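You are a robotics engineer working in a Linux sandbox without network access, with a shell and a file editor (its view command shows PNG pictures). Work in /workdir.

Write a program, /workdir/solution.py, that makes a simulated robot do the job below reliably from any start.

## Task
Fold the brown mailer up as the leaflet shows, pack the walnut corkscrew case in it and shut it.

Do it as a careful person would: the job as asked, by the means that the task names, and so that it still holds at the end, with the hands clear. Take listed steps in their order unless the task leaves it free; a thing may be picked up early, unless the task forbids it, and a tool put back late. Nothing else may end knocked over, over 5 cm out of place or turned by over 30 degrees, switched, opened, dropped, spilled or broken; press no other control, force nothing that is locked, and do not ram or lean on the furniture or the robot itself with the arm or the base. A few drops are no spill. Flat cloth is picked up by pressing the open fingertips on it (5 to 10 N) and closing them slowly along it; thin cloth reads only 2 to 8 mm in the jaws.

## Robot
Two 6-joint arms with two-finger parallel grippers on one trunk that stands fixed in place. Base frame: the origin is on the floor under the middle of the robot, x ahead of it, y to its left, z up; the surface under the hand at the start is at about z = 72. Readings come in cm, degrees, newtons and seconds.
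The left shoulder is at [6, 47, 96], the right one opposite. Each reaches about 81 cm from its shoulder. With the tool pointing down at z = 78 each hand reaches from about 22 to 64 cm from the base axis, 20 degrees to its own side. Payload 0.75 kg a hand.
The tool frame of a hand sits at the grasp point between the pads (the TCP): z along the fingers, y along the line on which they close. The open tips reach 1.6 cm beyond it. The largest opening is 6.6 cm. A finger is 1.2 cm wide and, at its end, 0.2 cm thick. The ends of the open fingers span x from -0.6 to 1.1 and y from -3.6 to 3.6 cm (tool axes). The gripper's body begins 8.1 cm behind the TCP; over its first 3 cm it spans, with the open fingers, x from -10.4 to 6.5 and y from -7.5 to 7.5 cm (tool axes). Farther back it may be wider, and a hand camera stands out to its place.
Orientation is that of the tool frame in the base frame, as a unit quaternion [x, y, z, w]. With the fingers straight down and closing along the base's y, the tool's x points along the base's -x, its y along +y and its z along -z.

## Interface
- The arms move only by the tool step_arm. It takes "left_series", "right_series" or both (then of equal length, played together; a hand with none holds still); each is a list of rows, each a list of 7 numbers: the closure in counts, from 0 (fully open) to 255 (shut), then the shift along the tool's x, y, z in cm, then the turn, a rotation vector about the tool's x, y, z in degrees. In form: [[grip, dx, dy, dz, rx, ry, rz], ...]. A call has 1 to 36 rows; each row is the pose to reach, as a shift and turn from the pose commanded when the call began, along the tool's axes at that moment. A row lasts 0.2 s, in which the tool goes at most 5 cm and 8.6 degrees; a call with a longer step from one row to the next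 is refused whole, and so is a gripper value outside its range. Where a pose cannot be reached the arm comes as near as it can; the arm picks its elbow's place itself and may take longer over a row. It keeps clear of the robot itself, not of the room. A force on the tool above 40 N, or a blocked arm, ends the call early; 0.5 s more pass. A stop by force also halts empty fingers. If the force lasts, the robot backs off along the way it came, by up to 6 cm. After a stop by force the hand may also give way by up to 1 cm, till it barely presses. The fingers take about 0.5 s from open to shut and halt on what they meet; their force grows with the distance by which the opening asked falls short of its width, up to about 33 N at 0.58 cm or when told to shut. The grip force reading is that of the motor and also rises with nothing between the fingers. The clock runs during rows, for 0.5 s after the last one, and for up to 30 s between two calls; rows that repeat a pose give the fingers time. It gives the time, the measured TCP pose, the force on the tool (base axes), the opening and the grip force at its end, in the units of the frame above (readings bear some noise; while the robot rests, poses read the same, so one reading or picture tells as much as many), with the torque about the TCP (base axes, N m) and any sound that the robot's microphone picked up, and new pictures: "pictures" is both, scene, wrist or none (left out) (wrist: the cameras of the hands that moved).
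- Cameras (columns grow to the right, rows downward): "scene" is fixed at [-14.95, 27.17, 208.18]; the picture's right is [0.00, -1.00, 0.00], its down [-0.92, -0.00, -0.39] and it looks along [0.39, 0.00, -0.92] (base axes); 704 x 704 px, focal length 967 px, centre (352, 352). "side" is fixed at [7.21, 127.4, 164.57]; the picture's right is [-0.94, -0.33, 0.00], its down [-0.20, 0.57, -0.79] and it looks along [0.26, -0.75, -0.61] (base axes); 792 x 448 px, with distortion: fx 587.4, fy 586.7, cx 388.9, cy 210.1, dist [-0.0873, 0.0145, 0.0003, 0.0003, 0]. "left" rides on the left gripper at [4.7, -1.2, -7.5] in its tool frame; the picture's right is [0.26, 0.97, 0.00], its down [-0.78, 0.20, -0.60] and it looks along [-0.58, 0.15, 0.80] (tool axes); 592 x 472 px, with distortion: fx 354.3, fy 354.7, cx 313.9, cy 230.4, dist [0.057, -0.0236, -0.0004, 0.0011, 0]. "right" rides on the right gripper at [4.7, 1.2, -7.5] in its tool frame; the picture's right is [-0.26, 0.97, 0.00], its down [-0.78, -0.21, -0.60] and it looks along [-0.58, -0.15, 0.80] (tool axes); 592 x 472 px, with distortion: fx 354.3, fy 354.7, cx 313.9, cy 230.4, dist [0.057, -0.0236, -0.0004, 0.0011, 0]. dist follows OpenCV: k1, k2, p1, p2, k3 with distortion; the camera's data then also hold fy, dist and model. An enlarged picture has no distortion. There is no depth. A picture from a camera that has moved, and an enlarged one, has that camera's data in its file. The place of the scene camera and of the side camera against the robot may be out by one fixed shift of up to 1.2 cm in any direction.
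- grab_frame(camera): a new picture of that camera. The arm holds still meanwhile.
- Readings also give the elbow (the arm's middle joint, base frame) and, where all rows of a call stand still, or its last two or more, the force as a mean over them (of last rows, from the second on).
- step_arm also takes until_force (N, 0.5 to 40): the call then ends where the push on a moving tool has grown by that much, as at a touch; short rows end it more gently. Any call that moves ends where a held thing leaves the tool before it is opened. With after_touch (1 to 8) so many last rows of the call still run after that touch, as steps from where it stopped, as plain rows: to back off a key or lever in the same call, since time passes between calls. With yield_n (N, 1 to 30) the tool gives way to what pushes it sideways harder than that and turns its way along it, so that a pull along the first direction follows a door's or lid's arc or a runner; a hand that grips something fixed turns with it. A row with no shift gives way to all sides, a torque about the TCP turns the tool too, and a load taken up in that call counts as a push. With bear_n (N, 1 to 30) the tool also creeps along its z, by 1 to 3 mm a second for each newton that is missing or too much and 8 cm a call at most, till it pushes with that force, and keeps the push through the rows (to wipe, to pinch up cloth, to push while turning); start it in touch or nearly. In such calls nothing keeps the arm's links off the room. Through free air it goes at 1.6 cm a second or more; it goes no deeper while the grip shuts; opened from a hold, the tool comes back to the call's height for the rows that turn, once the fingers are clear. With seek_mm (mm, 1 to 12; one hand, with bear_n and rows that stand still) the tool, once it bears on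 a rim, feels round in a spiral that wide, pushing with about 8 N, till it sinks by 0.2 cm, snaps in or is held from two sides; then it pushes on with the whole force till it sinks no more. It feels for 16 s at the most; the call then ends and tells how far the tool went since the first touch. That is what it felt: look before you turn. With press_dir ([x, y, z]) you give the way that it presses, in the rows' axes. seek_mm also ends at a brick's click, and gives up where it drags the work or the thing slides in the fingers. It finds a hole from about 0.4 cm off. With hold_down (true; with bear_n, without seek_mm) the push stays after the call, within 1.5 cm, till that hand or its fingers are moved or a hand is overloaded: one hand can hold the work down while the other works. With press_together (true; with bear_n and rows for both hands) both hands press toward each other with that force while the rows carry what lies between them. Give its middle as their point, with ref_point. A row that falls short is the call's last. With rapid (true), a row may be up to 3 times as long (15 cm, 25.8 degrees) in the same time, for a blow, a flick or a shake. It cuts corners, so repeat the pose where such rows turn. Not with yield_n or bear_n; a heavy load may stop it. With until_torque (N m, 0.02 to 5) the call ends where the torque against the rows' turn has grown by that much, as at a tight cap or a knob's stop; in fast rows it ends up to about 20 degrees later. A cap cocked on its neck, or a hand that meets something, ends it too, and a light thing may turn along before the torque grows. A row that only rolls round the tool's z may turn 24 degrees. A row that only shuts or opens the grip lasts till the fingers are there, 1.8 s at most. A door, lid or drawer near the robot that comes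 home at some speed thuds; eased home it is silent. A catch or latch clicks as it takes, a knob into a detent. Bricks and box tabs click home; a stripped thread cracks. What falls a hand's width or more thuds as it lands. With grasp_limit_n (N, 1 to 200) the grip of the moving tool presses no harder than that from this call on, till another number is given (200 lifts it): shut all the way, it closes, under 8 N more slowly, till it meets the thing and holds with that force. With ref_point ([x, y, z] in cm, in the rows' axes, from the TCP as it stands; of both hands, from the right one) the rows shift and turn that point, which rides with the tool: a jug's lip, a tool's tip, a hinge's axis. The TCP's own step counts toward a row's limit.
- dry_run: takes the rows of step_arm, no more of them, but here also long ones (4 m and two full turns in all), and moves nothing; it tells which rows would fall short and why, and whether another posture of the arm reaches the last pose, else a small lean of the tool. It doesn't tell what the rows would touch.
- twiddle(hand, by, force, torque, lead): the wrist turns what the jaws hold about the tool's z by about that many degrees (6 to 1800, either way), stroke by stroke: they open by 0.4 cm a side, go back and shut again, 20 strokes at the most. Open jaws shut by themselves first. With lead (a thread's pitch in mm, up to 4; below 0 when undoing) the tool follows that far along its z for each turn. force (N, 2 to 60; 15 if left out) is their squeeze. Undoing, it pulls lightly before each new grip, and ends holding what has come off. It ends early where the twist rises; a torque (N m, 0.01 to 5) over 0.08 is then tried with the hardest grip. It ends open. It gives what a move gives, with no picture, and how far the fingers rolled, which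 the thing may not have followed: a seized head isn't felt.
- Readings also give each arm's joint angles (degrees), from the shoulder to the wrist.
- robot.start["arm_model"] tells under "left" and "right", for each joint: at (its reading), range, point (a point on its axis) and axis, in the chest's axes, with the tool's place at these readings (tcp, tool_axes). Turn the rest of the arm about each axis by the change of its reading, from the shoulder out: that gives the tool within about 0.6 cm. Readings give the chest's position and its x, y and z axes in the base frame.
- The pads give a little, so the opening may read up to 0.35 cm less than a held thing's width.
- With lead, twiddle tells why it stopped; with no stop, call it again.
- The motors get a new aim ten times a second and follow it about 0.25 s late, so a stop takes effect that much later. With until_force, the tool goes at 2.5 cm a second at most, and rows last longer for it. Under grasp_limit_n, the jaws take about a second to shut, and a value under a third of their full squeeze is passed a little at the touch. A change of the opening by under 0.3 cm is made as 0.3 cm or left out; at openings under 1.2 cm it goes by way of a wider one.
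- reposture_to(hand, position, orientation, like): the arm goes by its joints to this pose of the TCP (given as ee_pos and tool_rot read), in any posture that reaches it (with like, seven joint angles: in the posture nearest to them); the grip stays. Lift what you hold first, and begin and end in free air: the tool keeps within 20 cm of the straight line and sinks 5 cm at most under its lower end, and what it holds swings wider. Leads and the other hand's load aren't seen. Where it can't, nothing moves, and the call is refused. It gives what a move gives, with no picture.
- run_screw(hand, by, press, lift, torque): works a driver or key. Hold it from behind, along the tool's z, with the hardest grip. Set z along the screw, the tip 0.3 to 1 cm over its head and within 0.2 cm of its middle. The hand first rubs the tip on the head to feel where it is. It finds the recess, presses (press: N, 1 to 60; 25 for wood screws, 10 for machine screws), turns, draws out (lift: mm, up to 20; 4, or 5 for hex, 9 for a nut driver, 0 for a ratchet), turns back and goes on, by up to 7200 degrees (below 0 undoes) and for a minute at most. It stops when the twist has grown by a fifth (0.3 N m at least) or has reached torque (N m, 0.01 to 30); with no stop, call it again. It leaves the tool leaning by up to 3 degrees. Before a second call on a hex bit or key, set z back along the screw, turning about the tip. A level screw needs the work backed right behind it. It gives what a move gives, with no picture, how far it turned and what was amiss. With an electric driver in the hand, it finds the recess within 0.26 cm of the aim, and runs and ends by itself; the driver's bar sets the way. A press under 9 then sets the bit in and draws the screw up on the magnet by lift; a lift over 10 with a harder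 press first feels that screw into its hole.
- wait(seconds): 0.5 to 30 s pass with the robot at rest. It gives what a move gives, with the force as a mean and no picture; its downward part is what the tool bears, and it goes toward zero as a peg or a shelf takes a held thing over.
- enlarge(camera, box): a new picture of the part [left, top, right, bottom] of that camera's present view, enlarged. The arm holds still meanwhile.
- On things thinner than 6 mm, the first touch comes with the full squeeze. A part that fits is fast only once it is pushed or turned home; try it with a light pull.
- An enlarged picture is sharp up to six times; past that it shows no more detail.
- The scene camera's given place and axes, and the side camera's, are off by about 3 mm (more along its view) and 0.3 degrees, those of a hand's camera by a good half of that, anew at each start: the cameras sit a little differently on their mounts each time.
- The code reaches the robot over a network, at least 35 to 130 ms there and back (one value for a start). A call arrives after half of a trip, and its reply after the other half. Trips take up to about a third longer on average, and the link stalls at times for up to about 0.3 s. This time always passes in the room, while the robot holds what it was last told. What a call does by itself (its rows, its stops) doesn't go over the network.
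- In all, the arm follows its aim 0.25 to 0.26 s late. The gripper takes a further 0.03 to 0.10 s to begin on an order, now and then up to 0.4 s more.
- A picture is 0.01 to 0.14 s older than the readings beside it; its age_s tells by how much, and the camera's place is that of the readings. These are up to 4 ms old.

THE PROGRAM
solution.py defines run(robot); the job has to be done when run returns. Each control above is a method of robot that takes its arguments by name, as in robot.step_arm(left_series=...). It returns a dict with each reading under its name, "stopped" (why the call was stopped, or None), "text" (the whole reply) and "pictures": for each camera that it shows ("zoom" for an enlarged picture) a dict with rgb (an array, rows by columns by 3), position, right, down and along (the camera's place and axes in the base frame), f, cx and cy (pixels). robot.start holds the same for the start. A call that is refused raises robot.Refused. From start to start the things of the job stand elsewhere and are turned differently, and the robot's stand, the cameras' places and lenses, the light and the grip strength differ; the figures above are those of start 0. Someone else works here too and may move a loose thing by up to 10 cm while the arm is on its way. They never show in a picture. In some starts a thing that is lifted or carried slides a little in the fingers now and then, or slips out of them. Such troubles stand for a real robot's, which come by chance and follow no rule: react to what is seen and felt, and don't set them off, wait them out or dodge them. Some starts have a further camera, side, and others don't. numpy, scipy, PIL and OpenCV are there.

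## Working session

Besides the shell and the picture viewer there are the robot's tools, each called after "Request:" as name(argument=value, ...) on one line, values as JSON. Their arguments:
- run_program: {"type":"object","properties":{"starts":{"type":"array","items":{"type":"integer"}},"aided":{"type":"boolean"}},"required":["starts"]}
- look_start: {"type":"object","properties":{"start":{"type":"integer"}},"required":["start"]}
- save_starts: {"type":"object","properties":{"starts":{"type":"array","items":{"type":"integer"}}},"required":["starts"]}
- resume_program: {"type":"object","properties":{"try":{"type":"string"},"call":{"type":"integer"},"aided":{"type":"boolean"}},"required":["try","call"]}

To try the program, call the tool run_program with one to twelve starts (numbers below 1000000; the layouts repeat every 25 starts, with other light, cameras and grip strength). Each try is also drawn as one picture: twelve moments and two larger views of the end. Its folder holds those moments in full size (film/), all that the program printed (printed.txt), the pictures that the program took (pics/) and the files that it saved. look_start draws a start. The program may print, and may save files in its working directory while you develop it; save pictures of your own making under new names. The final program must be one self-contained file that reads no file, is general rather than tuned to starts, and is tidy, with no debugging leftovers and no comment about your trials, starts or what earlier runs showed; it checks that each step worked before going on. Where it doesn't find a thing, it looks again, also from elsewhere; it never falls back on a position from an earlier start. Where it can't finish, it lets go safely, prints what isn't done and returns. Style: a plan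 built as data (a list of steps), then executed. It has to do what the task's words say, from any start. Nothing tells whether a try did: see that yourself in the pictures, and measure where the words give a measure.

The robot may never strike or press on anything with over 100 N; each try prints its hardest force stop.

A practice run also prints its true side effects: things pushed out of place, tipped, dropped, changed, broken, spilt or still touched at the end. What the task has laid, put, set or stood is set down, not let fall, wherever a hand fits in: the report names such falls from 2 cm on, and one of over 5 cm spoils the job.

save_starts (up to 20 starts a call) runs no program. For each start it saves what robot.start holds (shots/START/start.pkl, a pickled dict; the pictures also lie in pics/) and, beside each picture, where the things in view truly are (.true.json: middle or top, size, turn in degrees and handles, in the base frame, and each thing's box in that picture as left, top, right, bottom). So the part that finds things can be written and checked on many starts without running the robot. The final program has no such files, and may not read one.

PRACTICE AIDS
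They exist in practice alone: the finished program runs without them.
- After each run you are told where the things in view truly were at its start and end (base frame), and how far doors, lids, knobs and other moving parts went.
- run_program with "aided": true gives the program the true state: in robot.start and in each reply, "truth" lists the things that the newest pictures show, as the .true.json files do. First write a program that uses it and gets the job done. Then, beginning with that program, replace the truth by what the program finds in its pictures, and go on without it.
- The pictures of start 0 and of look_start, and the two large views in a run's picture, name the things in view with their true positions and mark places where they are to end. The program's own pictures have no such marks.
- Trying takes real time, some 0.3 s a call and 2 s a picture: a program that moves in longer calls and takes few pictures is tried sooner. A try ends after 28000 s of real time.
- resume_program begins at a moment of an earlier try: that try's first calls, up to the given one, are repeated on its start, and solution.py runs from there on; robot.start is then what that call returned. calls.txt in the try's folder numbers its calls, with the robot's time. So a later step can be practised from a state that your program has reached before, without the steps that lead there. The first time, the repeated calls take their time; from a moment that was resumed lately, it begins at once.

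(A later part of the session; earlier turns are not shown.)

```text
set the mailer square for the ears and side walls
raise the right outer wall
roll in the right inner wall
set the mailer square for the ears and side walls
raise the left outer wall
roll in the left inner wall
pack the case
set the mailer square for the lid
fold the right wing
fold the left wing
fold the tuck flap
set the mailer square for the lid
close the lid
press the lid home
Done: the case is in the mailer and the mailer is shut.

start 168: the program ran to its end; ended at 1017 s after 405 calls; force stops 0; side effects: none; picture: runs/097_start168/film.png
truly, at the start (base frame, cm): brown mailer middle [34.6, 10.1, 72.1], turned -90.0 degrees; walnut corkscrew case middle [54.7, -15.9, 73.4], turned -177.0 degrees; brown mailer inside top [35.0, 10.1, 72.3], turned -90.0 degrees; brown mailer left outer wall middle [34.5, 21.4, 72.1], turned to -0.0 degrees (shut 90.0, open 0.0); brown mailer left back ear middle [42.0, 20.9, 72.1], turned to 0.0 degrees (shut 90.0, open 0.0); brown mailer left wall top middle [34.5, 24.1, 72.1], turned to -0.0 degrees (shut 90.0, open 0.0); brown mailer left inner wall middle [34.5, 26.8, 72.1], turned to 0.0 degrees (shut 90.0, open 0.0); brown mailer back wall middle [42.2, 10.2, 72.1], turned to -0.0 degrees (shut 90.0, open 0.0); brown mailer left front ear middle [27.1, 20.8, 72.1], turned to -0.0 degrees (shut 90.0, open 0.0); brown mailer left lid wing middle [49.6, 19.6, 72.1], turned to 0.0 degrees (shut 90.0, open 0.0); brown mailer front wall middle [27.1, 10.1, 72.1], turned to 0.0 degrees (shut 90.0, open 0.0); brown mailer right front ear middle [27.2, -0.6, 72.1], turned to -0.0 degrees (shut 90.0, open 0.0); brown mailer lid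 middle [49.5, 10.2, 72.1], turned to -0.0 degrees (shut 90.0, open 0.0); brown mailer right inner wall middle [34.7, -6.5, 72.1], turned to 0.0 degrees (shut 90.0, open 0.0); brown mailer right wall top middle [34.7, -3.8, 72.1], turned to 0.0 degrees (shut 90.0, open 0.0); brown mailer right outer wall middle [34.7, -1.1, 72.1], turned to -0.0 degrees (shut 90.0, open 0.0)
truly, at the end (base frame, cm): brown mailer middle [39.0, 1.3, 72.1], turned -87.0 degrees; walnut corkscrew case middle [39.3, 1.0, 73.7], turned -88.0 degrees; brown mailer inside top [39.4, 1.3, 72.3], turned -87.0 degrees; brown mailer left wall top middle [38.5, 9.8, 77.0], turned to 82.5 degrees (shut 90.0, open 0.0); grooved oak batten middle [48.0, 54.0, 81.1], turned -90.0 degrees; brown mailer left front ear middle [35.5, 9.6, 74.4], turned to 89.9 degrees (shut 90.0, open 0.0); brown mailer left outer wall middle [38.4, 10.1, 74.6], turned to 89.5 degrees (shut 90.0, open 0.0); oval beech biscuit middle [29.9, 56.6, 73.7], turned -90.0 degrees; brown mailer left inner wall middle [38.5, 9.4, 74.7], turned to 96.5 degrees (shut 90.0, open 0.0); brown mailer left lid wing middle [38.5, 8.7, 75.0], turned to 97.9 degrees (shut 90.0, open 0.0); oval beech biscuit middle [34.3, 56.6, 73.7], turned -90.0 degrees; brown mailer right wall top middle [39.4, -7.2, 77.0], turned to 85.0 degrees (shut 90.0, open 0.0); brown mailer left back ear middle [41.4, 9.9, 74.4], turned to 89.5 degrees (shut 90.0, open 0.0); oval beech biscuit middle [38.7, 56.6, 73.7], turned -90.0 degrees; brown mailer right front ear middle [36.5, -7.4, 74.4], turned to 89.4 degrees (shut 90.0, open 0.0); brown mailer right outer wall middle [39.5, -7.6, 74.6], turned to 89.4 degrees (shut 90.0, open 0.0)
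truly, parts that move: brown mailer left outer wall turns from 90 (shut) to 0 (open) degrees: -0 at the start, -0 to 90.8 on the way, 89.5 at the end; brown mailer left back ear turns from 90 (shut) to 0 (open) degrees: 0 at the start, -30.7 to 159.8 on the way, 89.5 at the end; brown mailer left wall top turns from 90 (shut) to 0 (open) degrees: -0 at the start, -0 to 99 on the way, 82.5 at the end; brown mailer left inner wall turns from 90 (shut) to 0 (open) degrees: 0 at the start, 0 to 106.6 on the way, 96.5 at the end; brown mailer back wall turns from 90 (shut) to 0 (open) degrees: -0 at the start, -0 to 149.1 on the way, 91.2 at the end; brown mailer left front ear turns from 90 (shut) to 0 (open) degrees: -0 at the start, -29 to 166.8 on the way, 89.9 at the end; brown mailer left lid wing turns from 90 (shut) to 0 (open) degrees: 0 at the start, -0.6 to 172 on the way, 97.9 at the end; brown mailer front wall turns from 90 (shut) to 0 (open) degrees: 0 at the start, 0 to 147 on the way, 89.3 at the end
calibrate the left arm
calibrate the right arm
move the case out of the way of the front wall
set the mailer square for the front wall
feel the table with the left hand
feel the table with the right hand
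raise the front wall
set the mailer square for the back wall
lift the lid
raise the back wall
set the mailer square for the first ear
fold in the left back ear
set the mailer square for the ears and side walls
fold in the left front ear
fold in the right back ear
fold in the right front ear
set the back wall upright
raise the right outer wall
roll in the right inner wall
raise the left outer wall
roll in the left inner wall
pack the case
set the mailer square for the lid
fold the right wing
fold the left wing
fold the tuck flap
close the lid
press the lid home
Done: the case is in the mailer and the mailer is shut.

start 170: the program ran to its end; ended at 1091 s after 451 calls; force stops 0; side effects: none; picture: runs/097_start170/film.png
truly, at the start (base frame, cm): brown mailer middle [32.7, 11.6, 72.1], turned -111.0 degrees; walnut corkscrew case middle [49.4, -10.0, 73.4], turned -103.0 degrees; brown mailer inside top [33.1, 11.4, 72.3], turned -111.0 degrees; brown mailer left inner wall middle [38.6, 27.1, 72.1], turned to 0.0 degrees (shut 90.0, open 0.0); brown mailer left wall top middle [37.7, 24.7, 72.1], turned to -0.0 degrees (shut 90.0, open 0.0); brown mailer left back ear middle [43.4, 18.9, 72.1], turned to 0.0 degrees (shut 90.0, open 0.0); brown mailer left outer wall middle [36.7, 22.1, 72.1], turned to -0.0 degrees (shut 90.0, open 0.0); brown mailer left lid wing middle [50.1, 15.0, 72.1], turned to 0.0 degrees (shut 90.0, open 0.0); brown mailer left front ear middle [29.6, 24.2, 72.1], turned to -0.0 degrees (shut 90.0, open 0.0); grooved oak batten middle [43.0, 59.0, 81.1], turned -90.0 degrees; grooved oak batten middle [50.0, 59.0, 81.1], turned -90.0 degrees; mailer leaflet middle [65.3, 51.9, 85.3], turned -90.0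 degrees; brown mailer back wall middle [39.8, 8.9, 72.1], turned to -0.0 degrees (shut 90.0, open 0.0); brown mailer lid middle [46.7, 6.3, 72.1], turned to -0.0 degrees (shut 90.0, open 0.0); brown mailer front wall middle [25.7, 14.3, 72.1], turned to 0.0 degrees (shut 90.0, open 0.0); brown mailer tuck flap middle [53.2, 3.7, 72.1], turned to 0.0 degrees (shut 90.0, open 0.0)
truly, at the end (base frame, cm): brown mailer middle [40.0, 1.1, 72.1], turned -90.0 degrees; walnut corkscrew case middle [40.3, 1.3, 73.7], turned -91.0 degrees; brown mailer inside top [40.4, 1.1, 72.3], turned -90.0 degrees; grooved oak batten middle [43.0, 59.0, 81.1], turned -90.0 degrees; brown mailer left wall top middle [40.0, 9.7, 77.0], turned to 80.2 degrees (shut 90.0, open 0.0); brown mailer left front ear middle [37.0, 9.7, 74.4], turned to 89.6 degrees (shut 90.0, open 0.0); brown mailer right wall top middle [39.9, -7.4, 77.0], turned to 78.7 degrees (shut 90.0, open 0.0); brown mailer left outer wall middle [40.0, 10.0, 74.6], turned to 89.5 degrees (shut 90.0, open 0.0); brown mailer left inner wall middle [40.0, 9.3, 74.7], turned to 98.8 degrees (shut 90.0, open 0.0); brown mailer left lid wing middle [40.0, 8.6, 75.0], turned to 97.8 degrees (shut 90.0, open 0.0); brown mailer right front ear middle [36.9, -7.3, 74.4], turned to 89.4 degrees (shut 90.0, open 0.0); grooved oak batten middle [50.0, 59.0, 81.1], turned -90.0 degrees; brown mailer left back ear middle [42.9, 9.6, 74.4], turned to 89.5 degrees (shut 90.0, open 0.0); brown mailer right outer wall middle [39.9, -7.7, 74.6], turned to 89.5 degrees (shut 90.0, open 0.0); brown mailer right inner wall middle [39.9, -7.0, 74.8], turned to 100.3 degrees (shut 90.0, open 0.0); brown mailer right lid wing middle [39.9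, -6.4, 75.0], turned to 96.8 degrees (shut 90.0, open 0.0)
truly, parts that move: brown mailer left inner wall turns from 90 (shut) to 0 (open) degrees: 0 at the start, 0 to 110.4 on the way, 98.8 at the end; brown mailer left wall top turns from 90 (shut) to 0 (open) degrees: -0 at the start, -0 to 98.9 on the way, 80.2 at the end; brown mailer left back ear turns from 90 (shut) to 0 (open) degrees: 0 at the start, -30.4 to 162.9 on the way, 89.5 at the end; brown mailer left outer wall turns from 90 (shut) to 0 (open) degrees: -0 at the start, -0 to 90.7 on the way, 89.5 at the end; brown mailer left lid wing turns from 90 (shut) to 0 (open) degrees: 0 at the start, -0.3 to 172 on the way, 97.8 at the end; brown mailer left front ear turns from 90 (shut) to 0 (open) degrees: -0 at the start, -29.4 to 159.8 on the way, 89.6 at the end; brown mailer back wall turns from 90 (shut) to 0 (open) degrees: -0 at the start, -0 to 149 on the way, 91.2 at the end; brown mailer lid turns from 90 (shut) to 0 (open) degrees: -0 at the start, -8.7 to 91.5 on the way, 91.4 at the end
calibrate the left arm
calibrate the right arm
move the case out of the way of the front wall
set the mailer square for the front wall
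feel the table with the left hand
feel the table with the right hand
raise the front wall
set the mailer square for the back wall
lift the lid
raise the back wall
set the mailer square for the first ear
fold in the left back ear
set the mailer square for the ears and side walls
fold in the left front ear
fold in the right back ear
fold in the right front ear
set the mailer square for the ears and side walls
set the back wall upright
raise the right outer wall
set the mailer square for the ears and side walls
roll in the right inner wall
raise the left outer wall
roll in the left inner wall
pack the case
    stopped: the jaws did not close on the case
set the mailer square for packing
pack the case
set the mailer square for the lid
fold the right wing
fold the left wing
set the mailer square for the lid
fold the tuck flap
close the lid
press the lid home
Done: the case is in the mailer and the mailer is shut.

start 173: the program ran to its end; ended at 1041 s after 422 calls; force stops 0; side effects: none; picture: runs/097_start173/film.png
truly, at the start (base frame, cm): brown mailer middle [36.8, 9.0, 72.1], turned -62.0 degrees; walnut corkscrew case middle [59.2, -11.9, 73.4], turned 135.0 degrees; brown mailer inside top [37.2, 9.2, 72.3], turned -62.0 degrees; brown mailer left back ear middle [38.4, 21.9, 72.1], turned to 0.0 degrees (shut 90.0, open 0.0); brown mailer left outer wall middle [31.6, 18.9, 72.1], turned to -0.0 degrees (shut 90.0, open 0.0); brown mailer back wall middle [43.5, 12.5, 72.1], turned to -0.0 degrees (shut 90.0, open 0.0); brown mailer right front ear middle [35.2, -4.0, 72.1], turned to -0.0 degrees (shut 90.0, open 0.0); brown mailer left wall top middle [30.3, 21.4, 72.1], turned to -0.0 degrees (shut 90.0, open 0.0);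 brown mailer left inner wall middle [29.1, 23.7, 72.1], turned to 0.0 degrees (shut 90.0, open 0.0); brown mailer left lid wing middle [45.8, 24.3, 72.1], turned to 0.0 degrees (shut 90.0, open 0.0); brown mailer right wall top middle [43.3, -3.4, 72.1], turned to 0.0 degrees (shut 90.0, open 0.0); brown mailer right outer wall middle [42.1, -1.0, 72.1], turned to -0.0 degrees (shut 90.0, open 0.0); brown mailer right inner wall middle [44.6, -5.8, 72.1], turned to 0.0 degrees (shut 90.0, open 0.0); brown mailer left front ear middle [25.3, 15.0, 72.1], turned to -0.0 degrees (shut 90.0, open 0.0); brown mailer lid middle [50.1, 15.9, 72.1], turned to -0.0 degrees (shut 90.0, open 0.0); brown mailer front wall middle [30.2, 5.5, 72.1], turned to 0.0 degrees (shut 90.0, open 0.0)
truly, at the end (base frame, cm): brown mailer middle [39.8, 1.1, 72.1], turned -90.0 degrees; walnut corkscrew case middle [40.0, 1.3, 73.7], turned -91.0 degrees; brown mailer inside top [40.2, 1.1, 72.3], turned -90.0 degrees; grooved oak batten middle [48.0, 54.0, 81.1], turned -90.0 degrees; brown mailer left wall top middle [39.8, 9.7, 77.0], turned to 81.1 degrees (shut 90.0, open 0.0); oval beech biscuit middle [29.9, 56.6, 73.7], turned -90.0 degrees; brown mailer left front ear middle [36.8, 9.7, 74.4], turned to 89.4 degrees (shut 90.0, open 0.0); oval beech biscuit middle [34.3, 56.6, 73.7], turned -90.0 degrees; brown mailer left outer wall middle [39.8, 10.0, 74.6], turned to 89.5 degrees (shut 90.0, open 0.0); brown mailer right wall top middle [39.7, -7.4, 77.0], turned to 81.6 degrees (shut 90.0, open 0.0); brown mailer left inner wall middle [39.8, 9.3, 74.7], turned to 97.9 degrees (shut 90.0, open 0.0); brown mailer left lid wing middle [39.8, 8.6, 75.0], turned to 97.8 degrees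 (shut 90.0, open 0.0); oval beech biscuit middle [38.7, 56.6, 73.7], turned -90.0 degrees; brown mailer left back ear middle [42.7, 9.7, 74.4], turned to 89.4 degrees (shut 90.0, open 0.0); brown mailer right front ear middle [36.8, -7.4, 74.4], turned to 89.4 degrees (shut 90.0, open 0.0); brown mailer right outer wall middle [39.7, -7.7, 74.6], turned to 89.5 degrees (shut 90.0, open 0.0)
truly, parts that move: brown mailer left back ear turns from 90 (shut) to 0 (open) degrees: 0 at the start, -33.3 to 158.5 on the way, 89.4 at the end; brown mailer left outer wall turns from 90 (shut) to 0 (open) degrees: -0 at the start, -0 to 90.8 on the way, 89.5 at the end; brown mailer back wall turns from 90 (shut) to 0 (open) degrees: -0 at the start, -0 to 149.7 on the way, 91.2 at the end; brown mailer right front ear turns from 90 (shut) to 0 (open) degrees: -0 at the start, -25.3 to 164.2 on the way, 89.4 at the end; brown mailer left wall top turns from 90 (shut) to 0 (open) degrees: -0 at the start, -0 to 99 on the way, 81.1 at the end; brown mailer left inner wall turns from 90 (shut) to 0 (open) degrees: 0 at the start, 0 to 109.2 on the way, 97.9 at the end; brown mailer left lid wing turns from 90 (shut) to 0 (open) degrees: 0 at the start, 0 to 172 on the way, 97.8 at the end; brown mailer right wall top turns from 90 (shut) to 0 (open) degrees: 0 at the start, -0.8 to 98.3 on the way, 81.6 at the end
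calibrate the left arm
calibrate the right arm
move the case out of the way of the front wall
move the case out of the way of the front wall
set the mailer square for the front wall
feel the table with the left hand
feel the table with the right hand
raise the front wall
set the mailer square for the back wall
lift the lid
raise the back wall
set the mailer square for the first ear
fold in the left back ear
set the mailer square for the ears and side walls
fold in the left front ear
fold in the right back ear
fold in the right front ear
set the back wall upright
raise the right outer wall
roll in the right inner wall
raise the left outer wall
roll in the left inner wall
pack the case
set the mailer square for the lid
fold the right wing
fold the left wing
fold the tuck flap
set the mailer square for the lid
close the lid
press the lid home
Done: the case is in the mailer and the mailer is shut.
```

```bash
cd /workdir && python3 dev/ends.py 097 && cat dev/ends.py && cmp solution.py final_B.py && echo same
```

```text
import sys,glob,cv2,numpy as np
tiles=[]
for r in sorted(glob.glob(f'/workdir/runs/{sys.argv[1]}_start*')):
    z=sorted(glob.glob(r+'/pics/*_zoom.png'),key=lambda f:int(f.split('/')[-1].split('_')[0]))[-2:]
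    ims=[cv2.resize(cv2.imread(f),(250,250) if k==0 else (280,250),interpolation=cv2.INTER_AREA) for k,f in enumerate(z)]
    t=np.hstack(ims); t=np.uint8(255*(t/255.)**0.8); cv2.putText(t,r[-3:],(4,20),0,.7,(255,255,255),2); tiles.append(t)
while len(tiles)%3: tiles.append(0*tiles[0])
cv2.imwrite(f'/workdir/ends_{sys.argv[1]}.png',np.vstack([np.hstack(tiles[i:i+3]) for i in range(0,len(tiles),3)]))
same
```

View /workdir/ends_097.png

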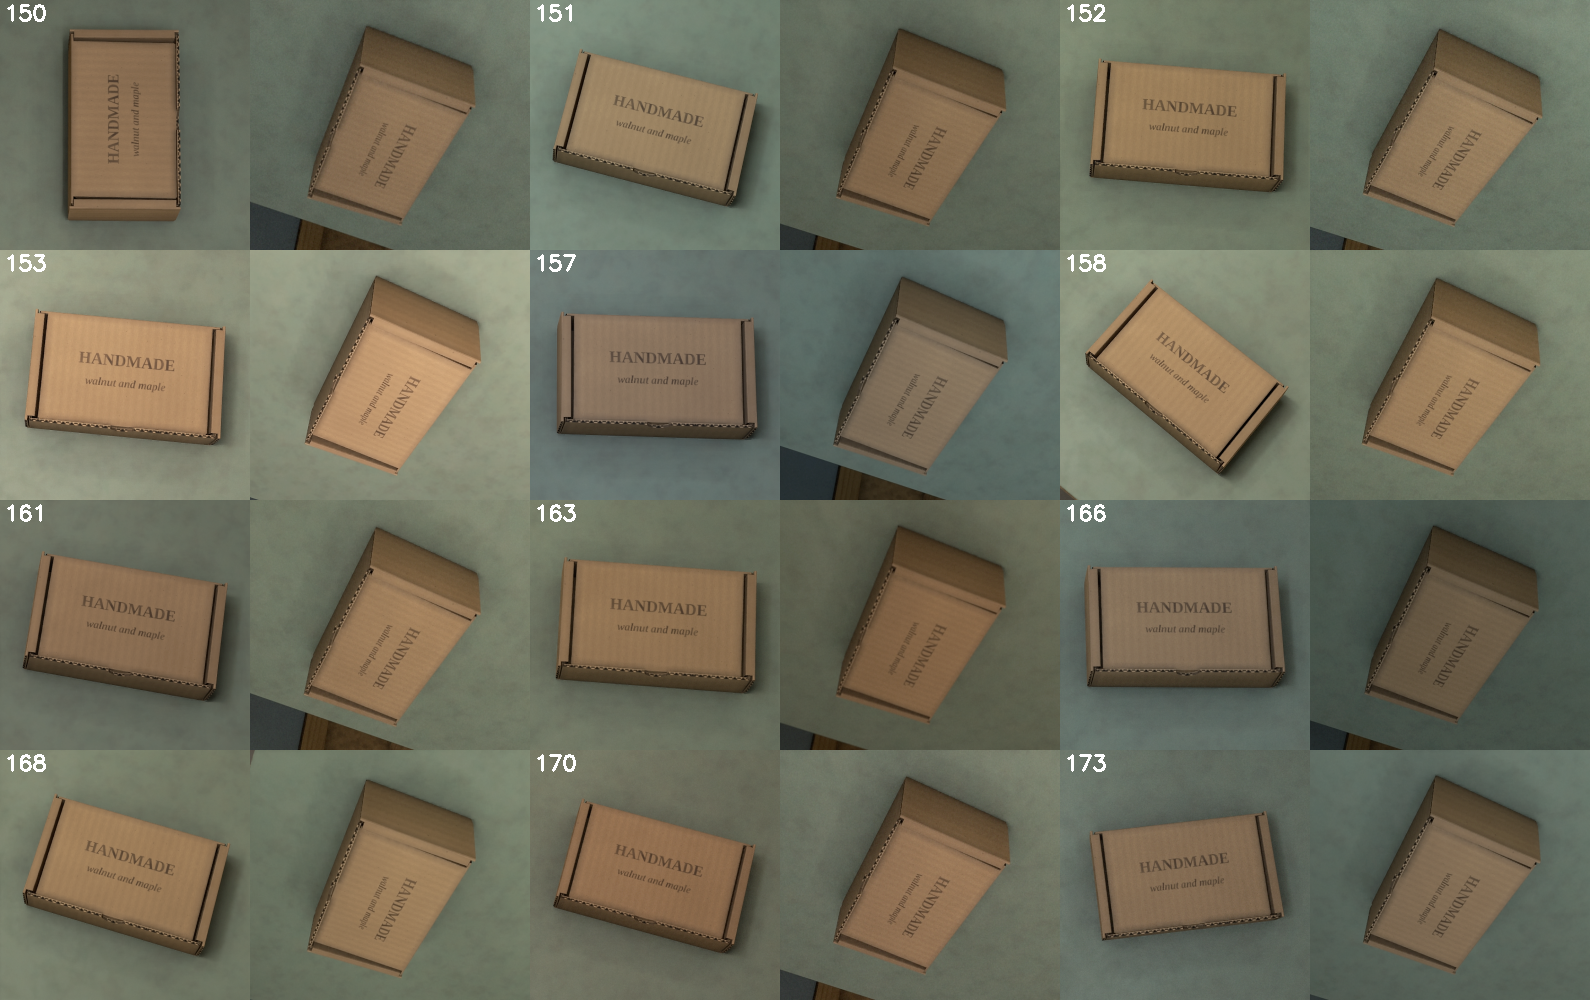

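```bash
cd /workdir && grep -n "def " src/f_job.py | sed -n 1,100p; 
```

```text
8:def tips(point, R, y=0.0, x=0.25):
13:def back_off(T, by):
17:def raised(T, by):
21:def turn_about(T, point, vec):
26:def side_folds(outer, roll):
32:def other(hand):
36:def mirrored(hand, T):
40:def poke(arm, point):
57:    def __init__(self, robot):
73:    def world(self, hand, T):
76:    def here(self, hand):
79:    def go(self, hands, way, speed=12.0, gaps=None, force=None, **options):
87:    def obstacles(self, hand):
95:    def travel(self, hand, T, gap=None):
101:    def swing(self, hands, T, gap=None):
105:    def park(self):
113:    def lift_off(self, hands, by=6):
117:    def dwell(self, seconds):
120:    def observe(self, creases, camera="scene"):
133:    def read_folds(self, full, creases):
145:    def doubts(self, angles, creases):
148:    def place_case(self, case):
154:    def look(self, *creases):
171:    def take_stock(self):
177:    def seek_case(self):
186:    def unmoved(self, far, turn):
193:    def survey(self, hand):
203:    def feel(self, hand):
210:    def rub(self, ways, gap, press, check=None):
226:    def drag(self, goal, press):
228:        def ways(hand):
237:        def strain(pair):
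252:    def hold(self, hand, T, gap=OPEN, force=14):
261:    def let_go(self):
271:    def stroke(self, hand, way, speed=6.0, steady=False):
281:    def catch(self, hand, station, then):
292:    def miss(self, hand, station):
296:    def check_hooked(self, hand, station):
302:    def raise_front(self, hand):
304:        def hooking(height, tilt, heading, down):
308:        def station(a, load=1.0):
346:    def lift_lid(self, hand, to=76):
348:        def station(a, tilt, turn, load=1.0):
372:    def raise_back(self, hand):
374:        def station(a, load=1.0):
396:    def pinch(self, hand):
401:    def grip(self, hand, T, above, gap, force):
411:    def grip_front(self, hand):
417:    def fold_ear(self, hand, wall):
420:        def station(b, load=1.0):
446:    def lift_side(self, hand):
448:        def station(a, t, load=1.0):
482:    def roll_side(self, hand):
484:        def station(a, t, load=1.0):
492:        def backing(a, lean, gap):
498:        def clamp(lean, gap):
533:    def nudge_back(self, hand):
535:        def station(a):
547:    def slide(self, goal):
558:    def bring(self, goal):
570:    def stands_at(self, place, leeway):
573:    def taken_ground(self, place):
580:    def room(ground, case):
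583:    def case_clear(self, place):
586:    def case_spots(self, place):
592:    def in_reach(self, T):
596:    def case_grasps(self, case):
604:    def pull_case(self):
617:    def check_case(self, within):
622:    def take_case(self, case, grasp):
635:    def set_case(self, spot):
644:    def move_case(self, place):
653:    def pack(self):
654:        def held(y, z, tilt):
674:    def grip_tuck(self, hand):
679:    def fold_wing(self, hand):
680:        def station(w, load=1.0):
700:    def fold_tuck(self):
702:        def station(t, forward=1.0):
723:    def close_lid(self):
725:        def corner(lid, tuck):
730:        def hand(tilt):
733:        def pushing(share, tuck, gap, tilt):
740:        def pinching(lid, tuck, along):
745:        def pressing(lid, gap, tilt, down):
774:    def press_lid(self):
776:        def station(lid):
791:    def locked(self, hand):
794:    def case_known(self):
797:    def recover(self):
817:    def note(self, tag, hands, y=0):
```

```bash
cd /workdir && ls runs/097_start151 runs/097_start151/film; ls runs/097_start151/pics | tr '\n' ' '; echo; grep -n -v "step_arm$\|grab_frame\|enlarge" runs/097_start151/calls.txt | tail -30
```

```text
runs/097_start151:
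calls.txt
film
film.png
pics
printed.txt
solution.py

runs/097_start151/film:
00_0s.png
01_39s.png
02_99s.png
03_220s.png
04_351s.png
05_440s.png
06_540s.png
07_669s.png
08_765s.png
09_896s.png
10_963s.png
11_1039s.png
000_left.json 000_left.png 000_right.json 000_right.png 000_scene.json 000_scene.png 000_side.json 000_side.png 002_scene.json 002_scene.png 003_zoom.json 003_zoom.png 004_scene.json 004_scene.png 006_left.json 006_left.png 008_left.json 008_left.png 011_left.json 011_left.png 013_left.json 013_left.png 016_left.json 016_left.png 018_scene.json 018_scene.png 019_zoom.json 019_zoom.png 020_scene.json 020_scene.png 021_zoom.json 021_zoom.png 023_right.json 023_right.png 026_right.json 026_right.png 028_right.json 028_right.png 030_right.json 030_right.png 033_right.json 033_right.png 036_scene.json 036_scene.png 037_zoom.json 037_zoom.png 038_scene.json 038_scene.png 039_zoom.json 039_zoom.png 041_right.json 041_right.png 052_scene.json 052_scene.png 053_zoom.json 053_zoom.png 064_scene.json 064_scene.png 065_zoom.json 065_zoom.png 073_scene.json 073_scene.png 074_zoom.json 074_zoom.png 075_scene.json 075_scene.png 076_zoom.json 076_zoom.png 084_scene.json 084_scene.png 085_zoom.json 085_zoom.png 086_scene.json 086_scene.png 087_zoom.json 087_zoom.png 108_scene.json 108_scene.png 109_zoom.json 109_zoom.png 120_scene.json 120_scene.png 121_zoom.json 121_zoom.png 142_scene.json 142_scene.png 143_zoom.json 143_zoom.png 160_scene.json 160_scene.png 161_zoom.json 161_zoom.png 171_scene.json 171_scene.png 172_zoom.json 172_zoom.png 187_scene.json 187_scene.png 188_zoom.json 188_zoom.png 198_scene.json 198_scene.png 199_zoom.json 199_zoom.png 214_scene.json 214_scene.png 215_zoom.json 215_zoom.png 230_scene.json 230_scene.png 231_zoom.json 231_zoom.png 245_scene.json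 245_scene.png 246_zoom.json 246_zoom.png 259_scene.json 259_scene.png 260_zoom.json 260_zoom.png 278_scene.json 278_scene.png 279_zoom.json 279_zoom.png 297_scene.json 297_scene.png 298_zoom.json 298_zoom.png 316_scene.json 316_scene.png 317_zoom.json 317_zoom.png 326_scene.json 326_scene.png 327_zoom.json 327_zoom.png 345_scene.json 345_scene.png 346_zoom.json 346_zoom.png 348_right.json 348_right.png 355_scene.json 355_scene.png 356_zoom.json 356_zoom.png 358_right.json 358_right.png 363_scene.json 363_scene.png 364_zoom.json 364_zoom.png 366_right.json 366_right.png 377_scene.json 377_scene.png 378_zoom.json 378_zoom.png 387_scene.json 387_scene.png 388_zoom.json 388_zoom.png 401_scene.json 401_scene.png 402_zoom.json 402_zoom.png 415_scene.json 415_scene.png 416_zoom.json 416_zoom.png 431_scene.json 431_scene.png 432_zoom.json 432_zoom.png 434_left.json 434_left.png 435_zoom.json 435_zoom.png 456_scene.json 456_scene.png 457_zoom.json 457_zoom.png 459_left.json 459_left.png 460_zoom.json 460_zoom.png 470_scene.json 470_scene.png 471_zoom.json 471_zoom.png 473_left.json 473_left.png 474_zoom.json 474_zoom.png 
83:83 136.2 s wait
111:111 206.1 s wait
126:126 248.1 s wait
151:151 314.1 s wait
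175:175 378.3 s wait
189:189 422.9 s wait
203:203 469.3 s wait
233:233 540.3 s wait
269:269 632.1 s wait
311:311 723.6 s reposture_to
312:312 724.4 s reposture_to
354:354 803.8 s wait
368:368 838.6 s wait
382:382 884.4 s wait
406:406 948.8 s wait
421:421 1005.4 s wait
423:423 1029.0 s wait
```

```bash
cd /workdir && sed -n 570,673p src/f_job.py; python3 - <<'E'
import cv2,numpy as np
r='/workdir/runs/097_start151/pics/'
fs=['345_scene','348_right','355_scene','358_right','363_scene','366_right','377_scene']
ims=[]
for f in fs:
    im=cv2.imread(r+f+'.png')
    if 'scene' in f: im=im[100:500,330:704]
    im=cv2.resize(im,(400,380)); cv2.putText(im,f,(4,20),0,.7,(255,255,255),2); ims.append(im)
ims.append(0*ims[0])
cv2.imwrite('/workdir/v/p151.png',np.vstack([np.hstack(ims[:4]),np.hstack(ims[4:])]))
E
```

```text
    def stands_at(self, place, leeway):
        return np.all(np.r_[np.abs(place - self.box)[:2, 3], apart(self.box, place)[1]] / (1.2, 2.2, 5) < min(leeway, self.slack))

    def taken_ground(self, place):
        """Places on the table that the mailer and the right hand need for the work."""
        card = card_points(self.angles)[::3]
        swept = [apply(blend(self.box, place, s), card)[:, :2] for s in np.linspace(0, 1, 8)]
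        return cKDTree(np.vstack(swept + [np.mgrid[20:x, -32:y].reshape(2, -1).T for x, y in ((47, 0), (52, -12))]))

    @staticmethod
    def room(ground, case):
        return ground.query(apply(case, CASE_POINTS[CASE_POINTS[:, 2] == 0])[:, :2])[0].min()

    def case_clear(self, place):
        return self.room(self.taken_ground(place), self.case) > 1.0

    def case_spots(self, place):
        """Places on the table at which the case is out of the way, the best first."""
        ground, shoulder = self.taken_ground(place), self.rig.arms["right"].shoulder
        spots = [flat(x, y, yaw) for x in range(54, 64) for y in np.arange(max(self.edge + 3.8, -20), -4) for yaw in (0, 20)]
        return sorted(spots, key=lambda T: 0.1 * (np.linalg.norm(T[:3, 3] - shoulder) + T[1, 3]) - min(self.room(ground, T), 3))

    def in_reach(self, T):
        arm = self.rig.arms["right"]
        return arm.solve(pose(1.2 * unit(T[:3, 3] - arm.shoulder)) @ T) is not None

    def case_grasps(self, case):
        """The case's frame turned to point away from the arm, and the poses in it from which it can be taken."""
        if case[:3, 0] @ (case[:3, 3] - self.rig.arms["right"].shoulder) < 0:
            case = case @ pose(R=rot_z(180))
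        grasps = [G for G in CASE_GRASPS if self.in_reach(case @ G)]
        card = cKDTree(apply(self.box, card_points(self.angles))) if grasps else None
        return case, [G for G in grasps if card.query(apply(case @ G, GRIPPER))[0].min() > 1]

    def pull_case(self):
        """Draw the case under the fingertips to the nearest place at which it can be taken."""
        ground = cKDTree(apply(self.box, card_points(self.angles))[:, :2])
        shifts = sorted(((x, y, 0) for x in range(-14, 9) for y in range(-16, 5) if hypot(x, y) > 2), key=np.linalg.norm)
        spots = (pose(shift) @ self.case for shift in shifts if self.case[1, 3] + shift[1] > self.edge + 4.5)
        spot = next((T for T in spots if self.room(ground, T) > 1.5 and len(self.case_grasps(T)[1]) > 3), None)
        if spot is None:
            raise Failed("there is no place at which the case can be taken")
        along = unit(spot[:3, 3] - self.case[:3, 3])
        points = np.linspace(self.case[:3, 3] - along, spot[:3, 3], 8) + (0, 0, CASE[2])
        self.rub({"right": [poke(self.rig.arms["right"], p) for p in points]}, 0, 12, partial(self.check_case, 1.8))
        self.case = spot

    def check_case(self, within):
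        if not self.eyes.from_hand("right", self.case[:3, 3]).shows_case(self.case, within):
            self.case = None
            raise Failed("the case is no longer where it was seen")

    def take_case(self, case, grasp):
        arm = self.rig.arms["right"]
        self.case, self.grasp = case, grasp
        self.travel("right", raised(case @ grasp, 6), OPEN)
        self.check_case(0.8)
        self.rig.move({"right": case @ grasp}, 8, free=True)
        self.rig.rest(RIGHT, 3, 0)
        self.note("took", RIGHT)
        if abs(arm.gap - CASE[1] + 0.15) > 0.4:
            raise Failed("the jaws did not close on the case")
        arm.load = apply(inv(grasp), CASE_POINTS)
        self.rig.move({"right": raised(case @ grasp, 2.5)}, 8)

    def set_case(self, spot):
        arm, T = self.rig.arms["right"], spot @ self.grasp
        self.travel("right", raised(T, 2.5))
        self.rig.move({"right": [raised(T, 0.4), arm.loaded(T, np.array([0, 0, -3.0]))]}, 5)
        arm.load, self.case = Arm.load, spot
        self.rig.rest(RIGHT, 3, OPEN)
        self.note("set", RIGHT)
        self.rig.move({"right": raised(T, 6)}, 9, free=True)

    def move_case(self, place):
        spots, (case, grasps) = self.case_spots(place), self.case_grasps(self.case)
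        for spot in spots[:12]:
            for grasp in grasps:
                if self.in_reach(spot @ grasp):
                    self.take_case(case, grasp)
                    return self.set_case(spot)
        self.pull_case()

    def pack(self):
        def held(y, z, tilt):
            return turn_about(pose((0, y, z), rot_z(180)), (0, y - 2.4, z), (tilt, 0, 0)) @ self.grasp

        case, grasps = self.case_grasps(self.case)
        if not grasps:
            return self.pull_case()
        self.take_case(case, grasps[0])
        self.swing(RIGHT, pose((17, 0, 0)) @ held(-2.5, 8.5, 16))
        self.go(RIGHT, held(-2.5, 8, 16), 15, free=True)
        self.note("above", RIGHT)
        self.go(RIGHT, [held(-1.2, 5.3, 16), held(0.1, 2, 16), held(0.5, 0.5, 16)], 5)
        self.note("in", RIGHT)
        self.go(RIGHT, [held(0.5, CARD, 16), held(0.3, CARD, 10)], 3, force=(0, 0, -3))
        self.note("down", RIGHT)
        self.rig.arms["right"].load, self.case = Arm.load, None
        self.rig.rest(RIGHT, 3, 5.6)
        self.note("open", RIGHT)
        self.go(RIGHT, [held(0.3, 1, 10), held(-0.5, 3, 16), held(-3, 7, 16)], 8, free=True)
        self.note("off", RIGHT)
```

View /workdir/v/p151.png

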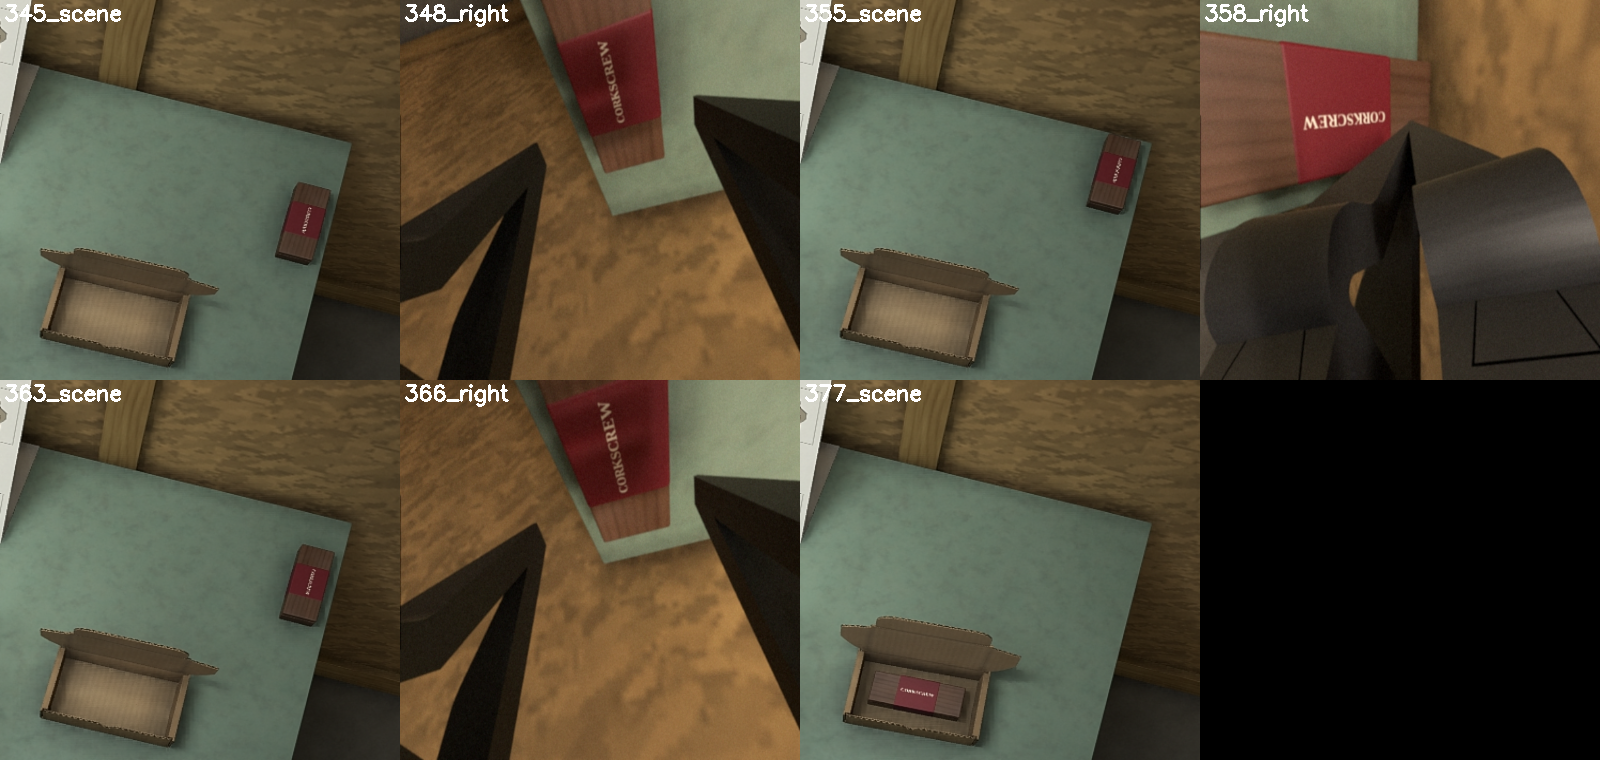

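```bash
cd /workdir && sed -n 316,342p runs/097_start151/calls.txt | tr '\n' '|'; echo; for r in 097_start170 094_start162 094_start169 097_start163 097_start173; do echo $r; ls runs/$r/pics | grep png | grep -n "right\|scene" | sed 's/.*://; s/.png//' | tr '\n' ' '; echo; done
```

```text
316 729.3 s grab_frame|317 730.5 s step_arm|318 735.2 s step_arm|319 737.8 s step_arm|320 741.2 s step_arm|321 741.2 s grab_frame|322 741.4 s enlarge|323 744.9 s step_arm|324 745.0 s grab_frame|325 746.3 s step_arm|326 747.5 s step_arm|327 748.4 s step_arm|328 753.1 s step_arm|329 754.8 s step_arm|330 757.3 s step_arm|331 758.5 s step_arm|332 759.8 s step_arm|333 761.6 s step_arm|334 765.3 s step_arm|335 765.3 s grab_frame|336 765.5 s enlarge|337 771.1 s step_arm|338 772.2 s step_arm|339 773.6 s step_arm|340 774.8 s step_arm|341 776.1 s step_arm|342 777.5 s step_arm|
097_start170
000_right 000_scene 002_scene 004_scene 018_scene 020_scene 023_right 026_right 028_right 031_right 033_right 036_scene 038_scene 041_right 053_scene 065_scene 074_scene 076_scene 085_scene 087_scene 109_scene 121_scene 142_scene 160_scene 171_scene 187_scene 198_scene 214_scene 230_scene 245_scene 255_scene 268_scene 287_scene 297_scene 316_scene 335_scene 354_scene 357_right 364_scene 374_scene 377_right 388_scene 398_scene 412_scene 426_scene 435_scene 450_scene 475_scene 489_scene 
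094_start162
000_right 000_scene 002_scene 017_scene 019_scene 022_right 025_right 027_right 030_right 032_right 035_scene 037_scene 040_right 049_scene 052_right 063_scene 075_scene 087_scene 102_scene 104_scene 107_right 109_right 112_right 114_right 116_right 119_scene 121_scene 129_scene 131_scene 139_scene 141_scene 162_scene 173_scene 194_scene 211_scene 222_scene 238_scene 249_scene 264_scene 279_scene 294_scene 307_scene 326_scene 345_scene 364_scene 374_scene 395_scene 398_right 409_scene 419_scene 433_scene 447_scene 463_scene 489_scene 503_scene 
094_start169
000_right 000_scene 002_scene 017_scene 019_scene 022_right 025_right 027_right 030_right 032_right 035_scene 037_scene 040_right 047_scene 050_right 061_scene 073_scene 088_scene 090_scene 093_right 095_right 098_right 100_right 103_right 105_scene 107_scene 116_scene 118_scene 126_scene 128_scene 149_scene 161_scene 182_scene 199_scene 210_scene 226_scene 237_scene 252_scene 267_scene 282_scene 296_scene 315_scene 325_scene 344_scene 363_scene 382_scene 385_right 392_scene 402_scene 405_right 410_scene 413_right 424_scene 434_scene 448_scene 462_scene 477_scene 490_scene 513_scene 527_scene 
097_start163
000_right 000_scene 002_scene 004_scene 018_scene 020_scene 023_right 026_right 028_right 031_right 033_right 036_scene 038_scene 041_right 048_scene 051_right 063_scene 075_scene 084_scene 086_scene 095_scene 097_scene 119_scene 131_scene 152_scene 169_scene 180_scene 196_scene 207_scene 222_scene 238_scene 253_scene 267_scene 286_scene 296_scene 315_scene 334_scene 353_scene 363_scene 366_right 377_scene 387_scene 401_scene 415_scene 431_scene 457_scene 471_scene 
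097_start173
000_right 000_scene 002_scene 004_scene 018_scene 020_scene 023_right 026_right 028_right 031_right 033_right 036_scene 038_scene 041_right 048_scene 051_right 062_scene 074_scene 083_scene 085_scene 094_scene 096_scene 118_scene 130_scene 151_scene 168_scene 183_scene 199_scene 210_scene 225_scene 241_scene 256_scene 270_scene 289_scene 308_scene 327_scene 346_scene 349_right 360_scene 370_scene 384_scene 398_scene 414_scene 427_scene 447_scene 461_scene 
```

```bash
cd /workdir && python3 - <<'E'
import cv2,numpy as np
rows=[]
for r,fs in (('097_start170',['354_scene','357_right','364_scene']),('094_start169',['382_scene','385_right','392_scene']),('094_start162',['037_scene','040_right','049_scene']),('097_start163',['038_scene','041_right','048_scene']),('097_start173',['038_scene','041_right','048_scene'])):
    ims=[]
    for f in fs:
        im=cv2.imread(f'runs/{r}/pics/{f}.png')
        if 'scene' in f: im=im[100:560,200:704]
        im=cv2.resize(im,(330,300)); cv2.putText(im,r[-3:]+' '+f,(4,20),0,.6,(255,255,255),2); ims.append(im)
    rows.append(np.vstack(ims))
cv2.imwrite('v/pmiss.png',np.hstack(rows))
E
```

```text
(no output)
```

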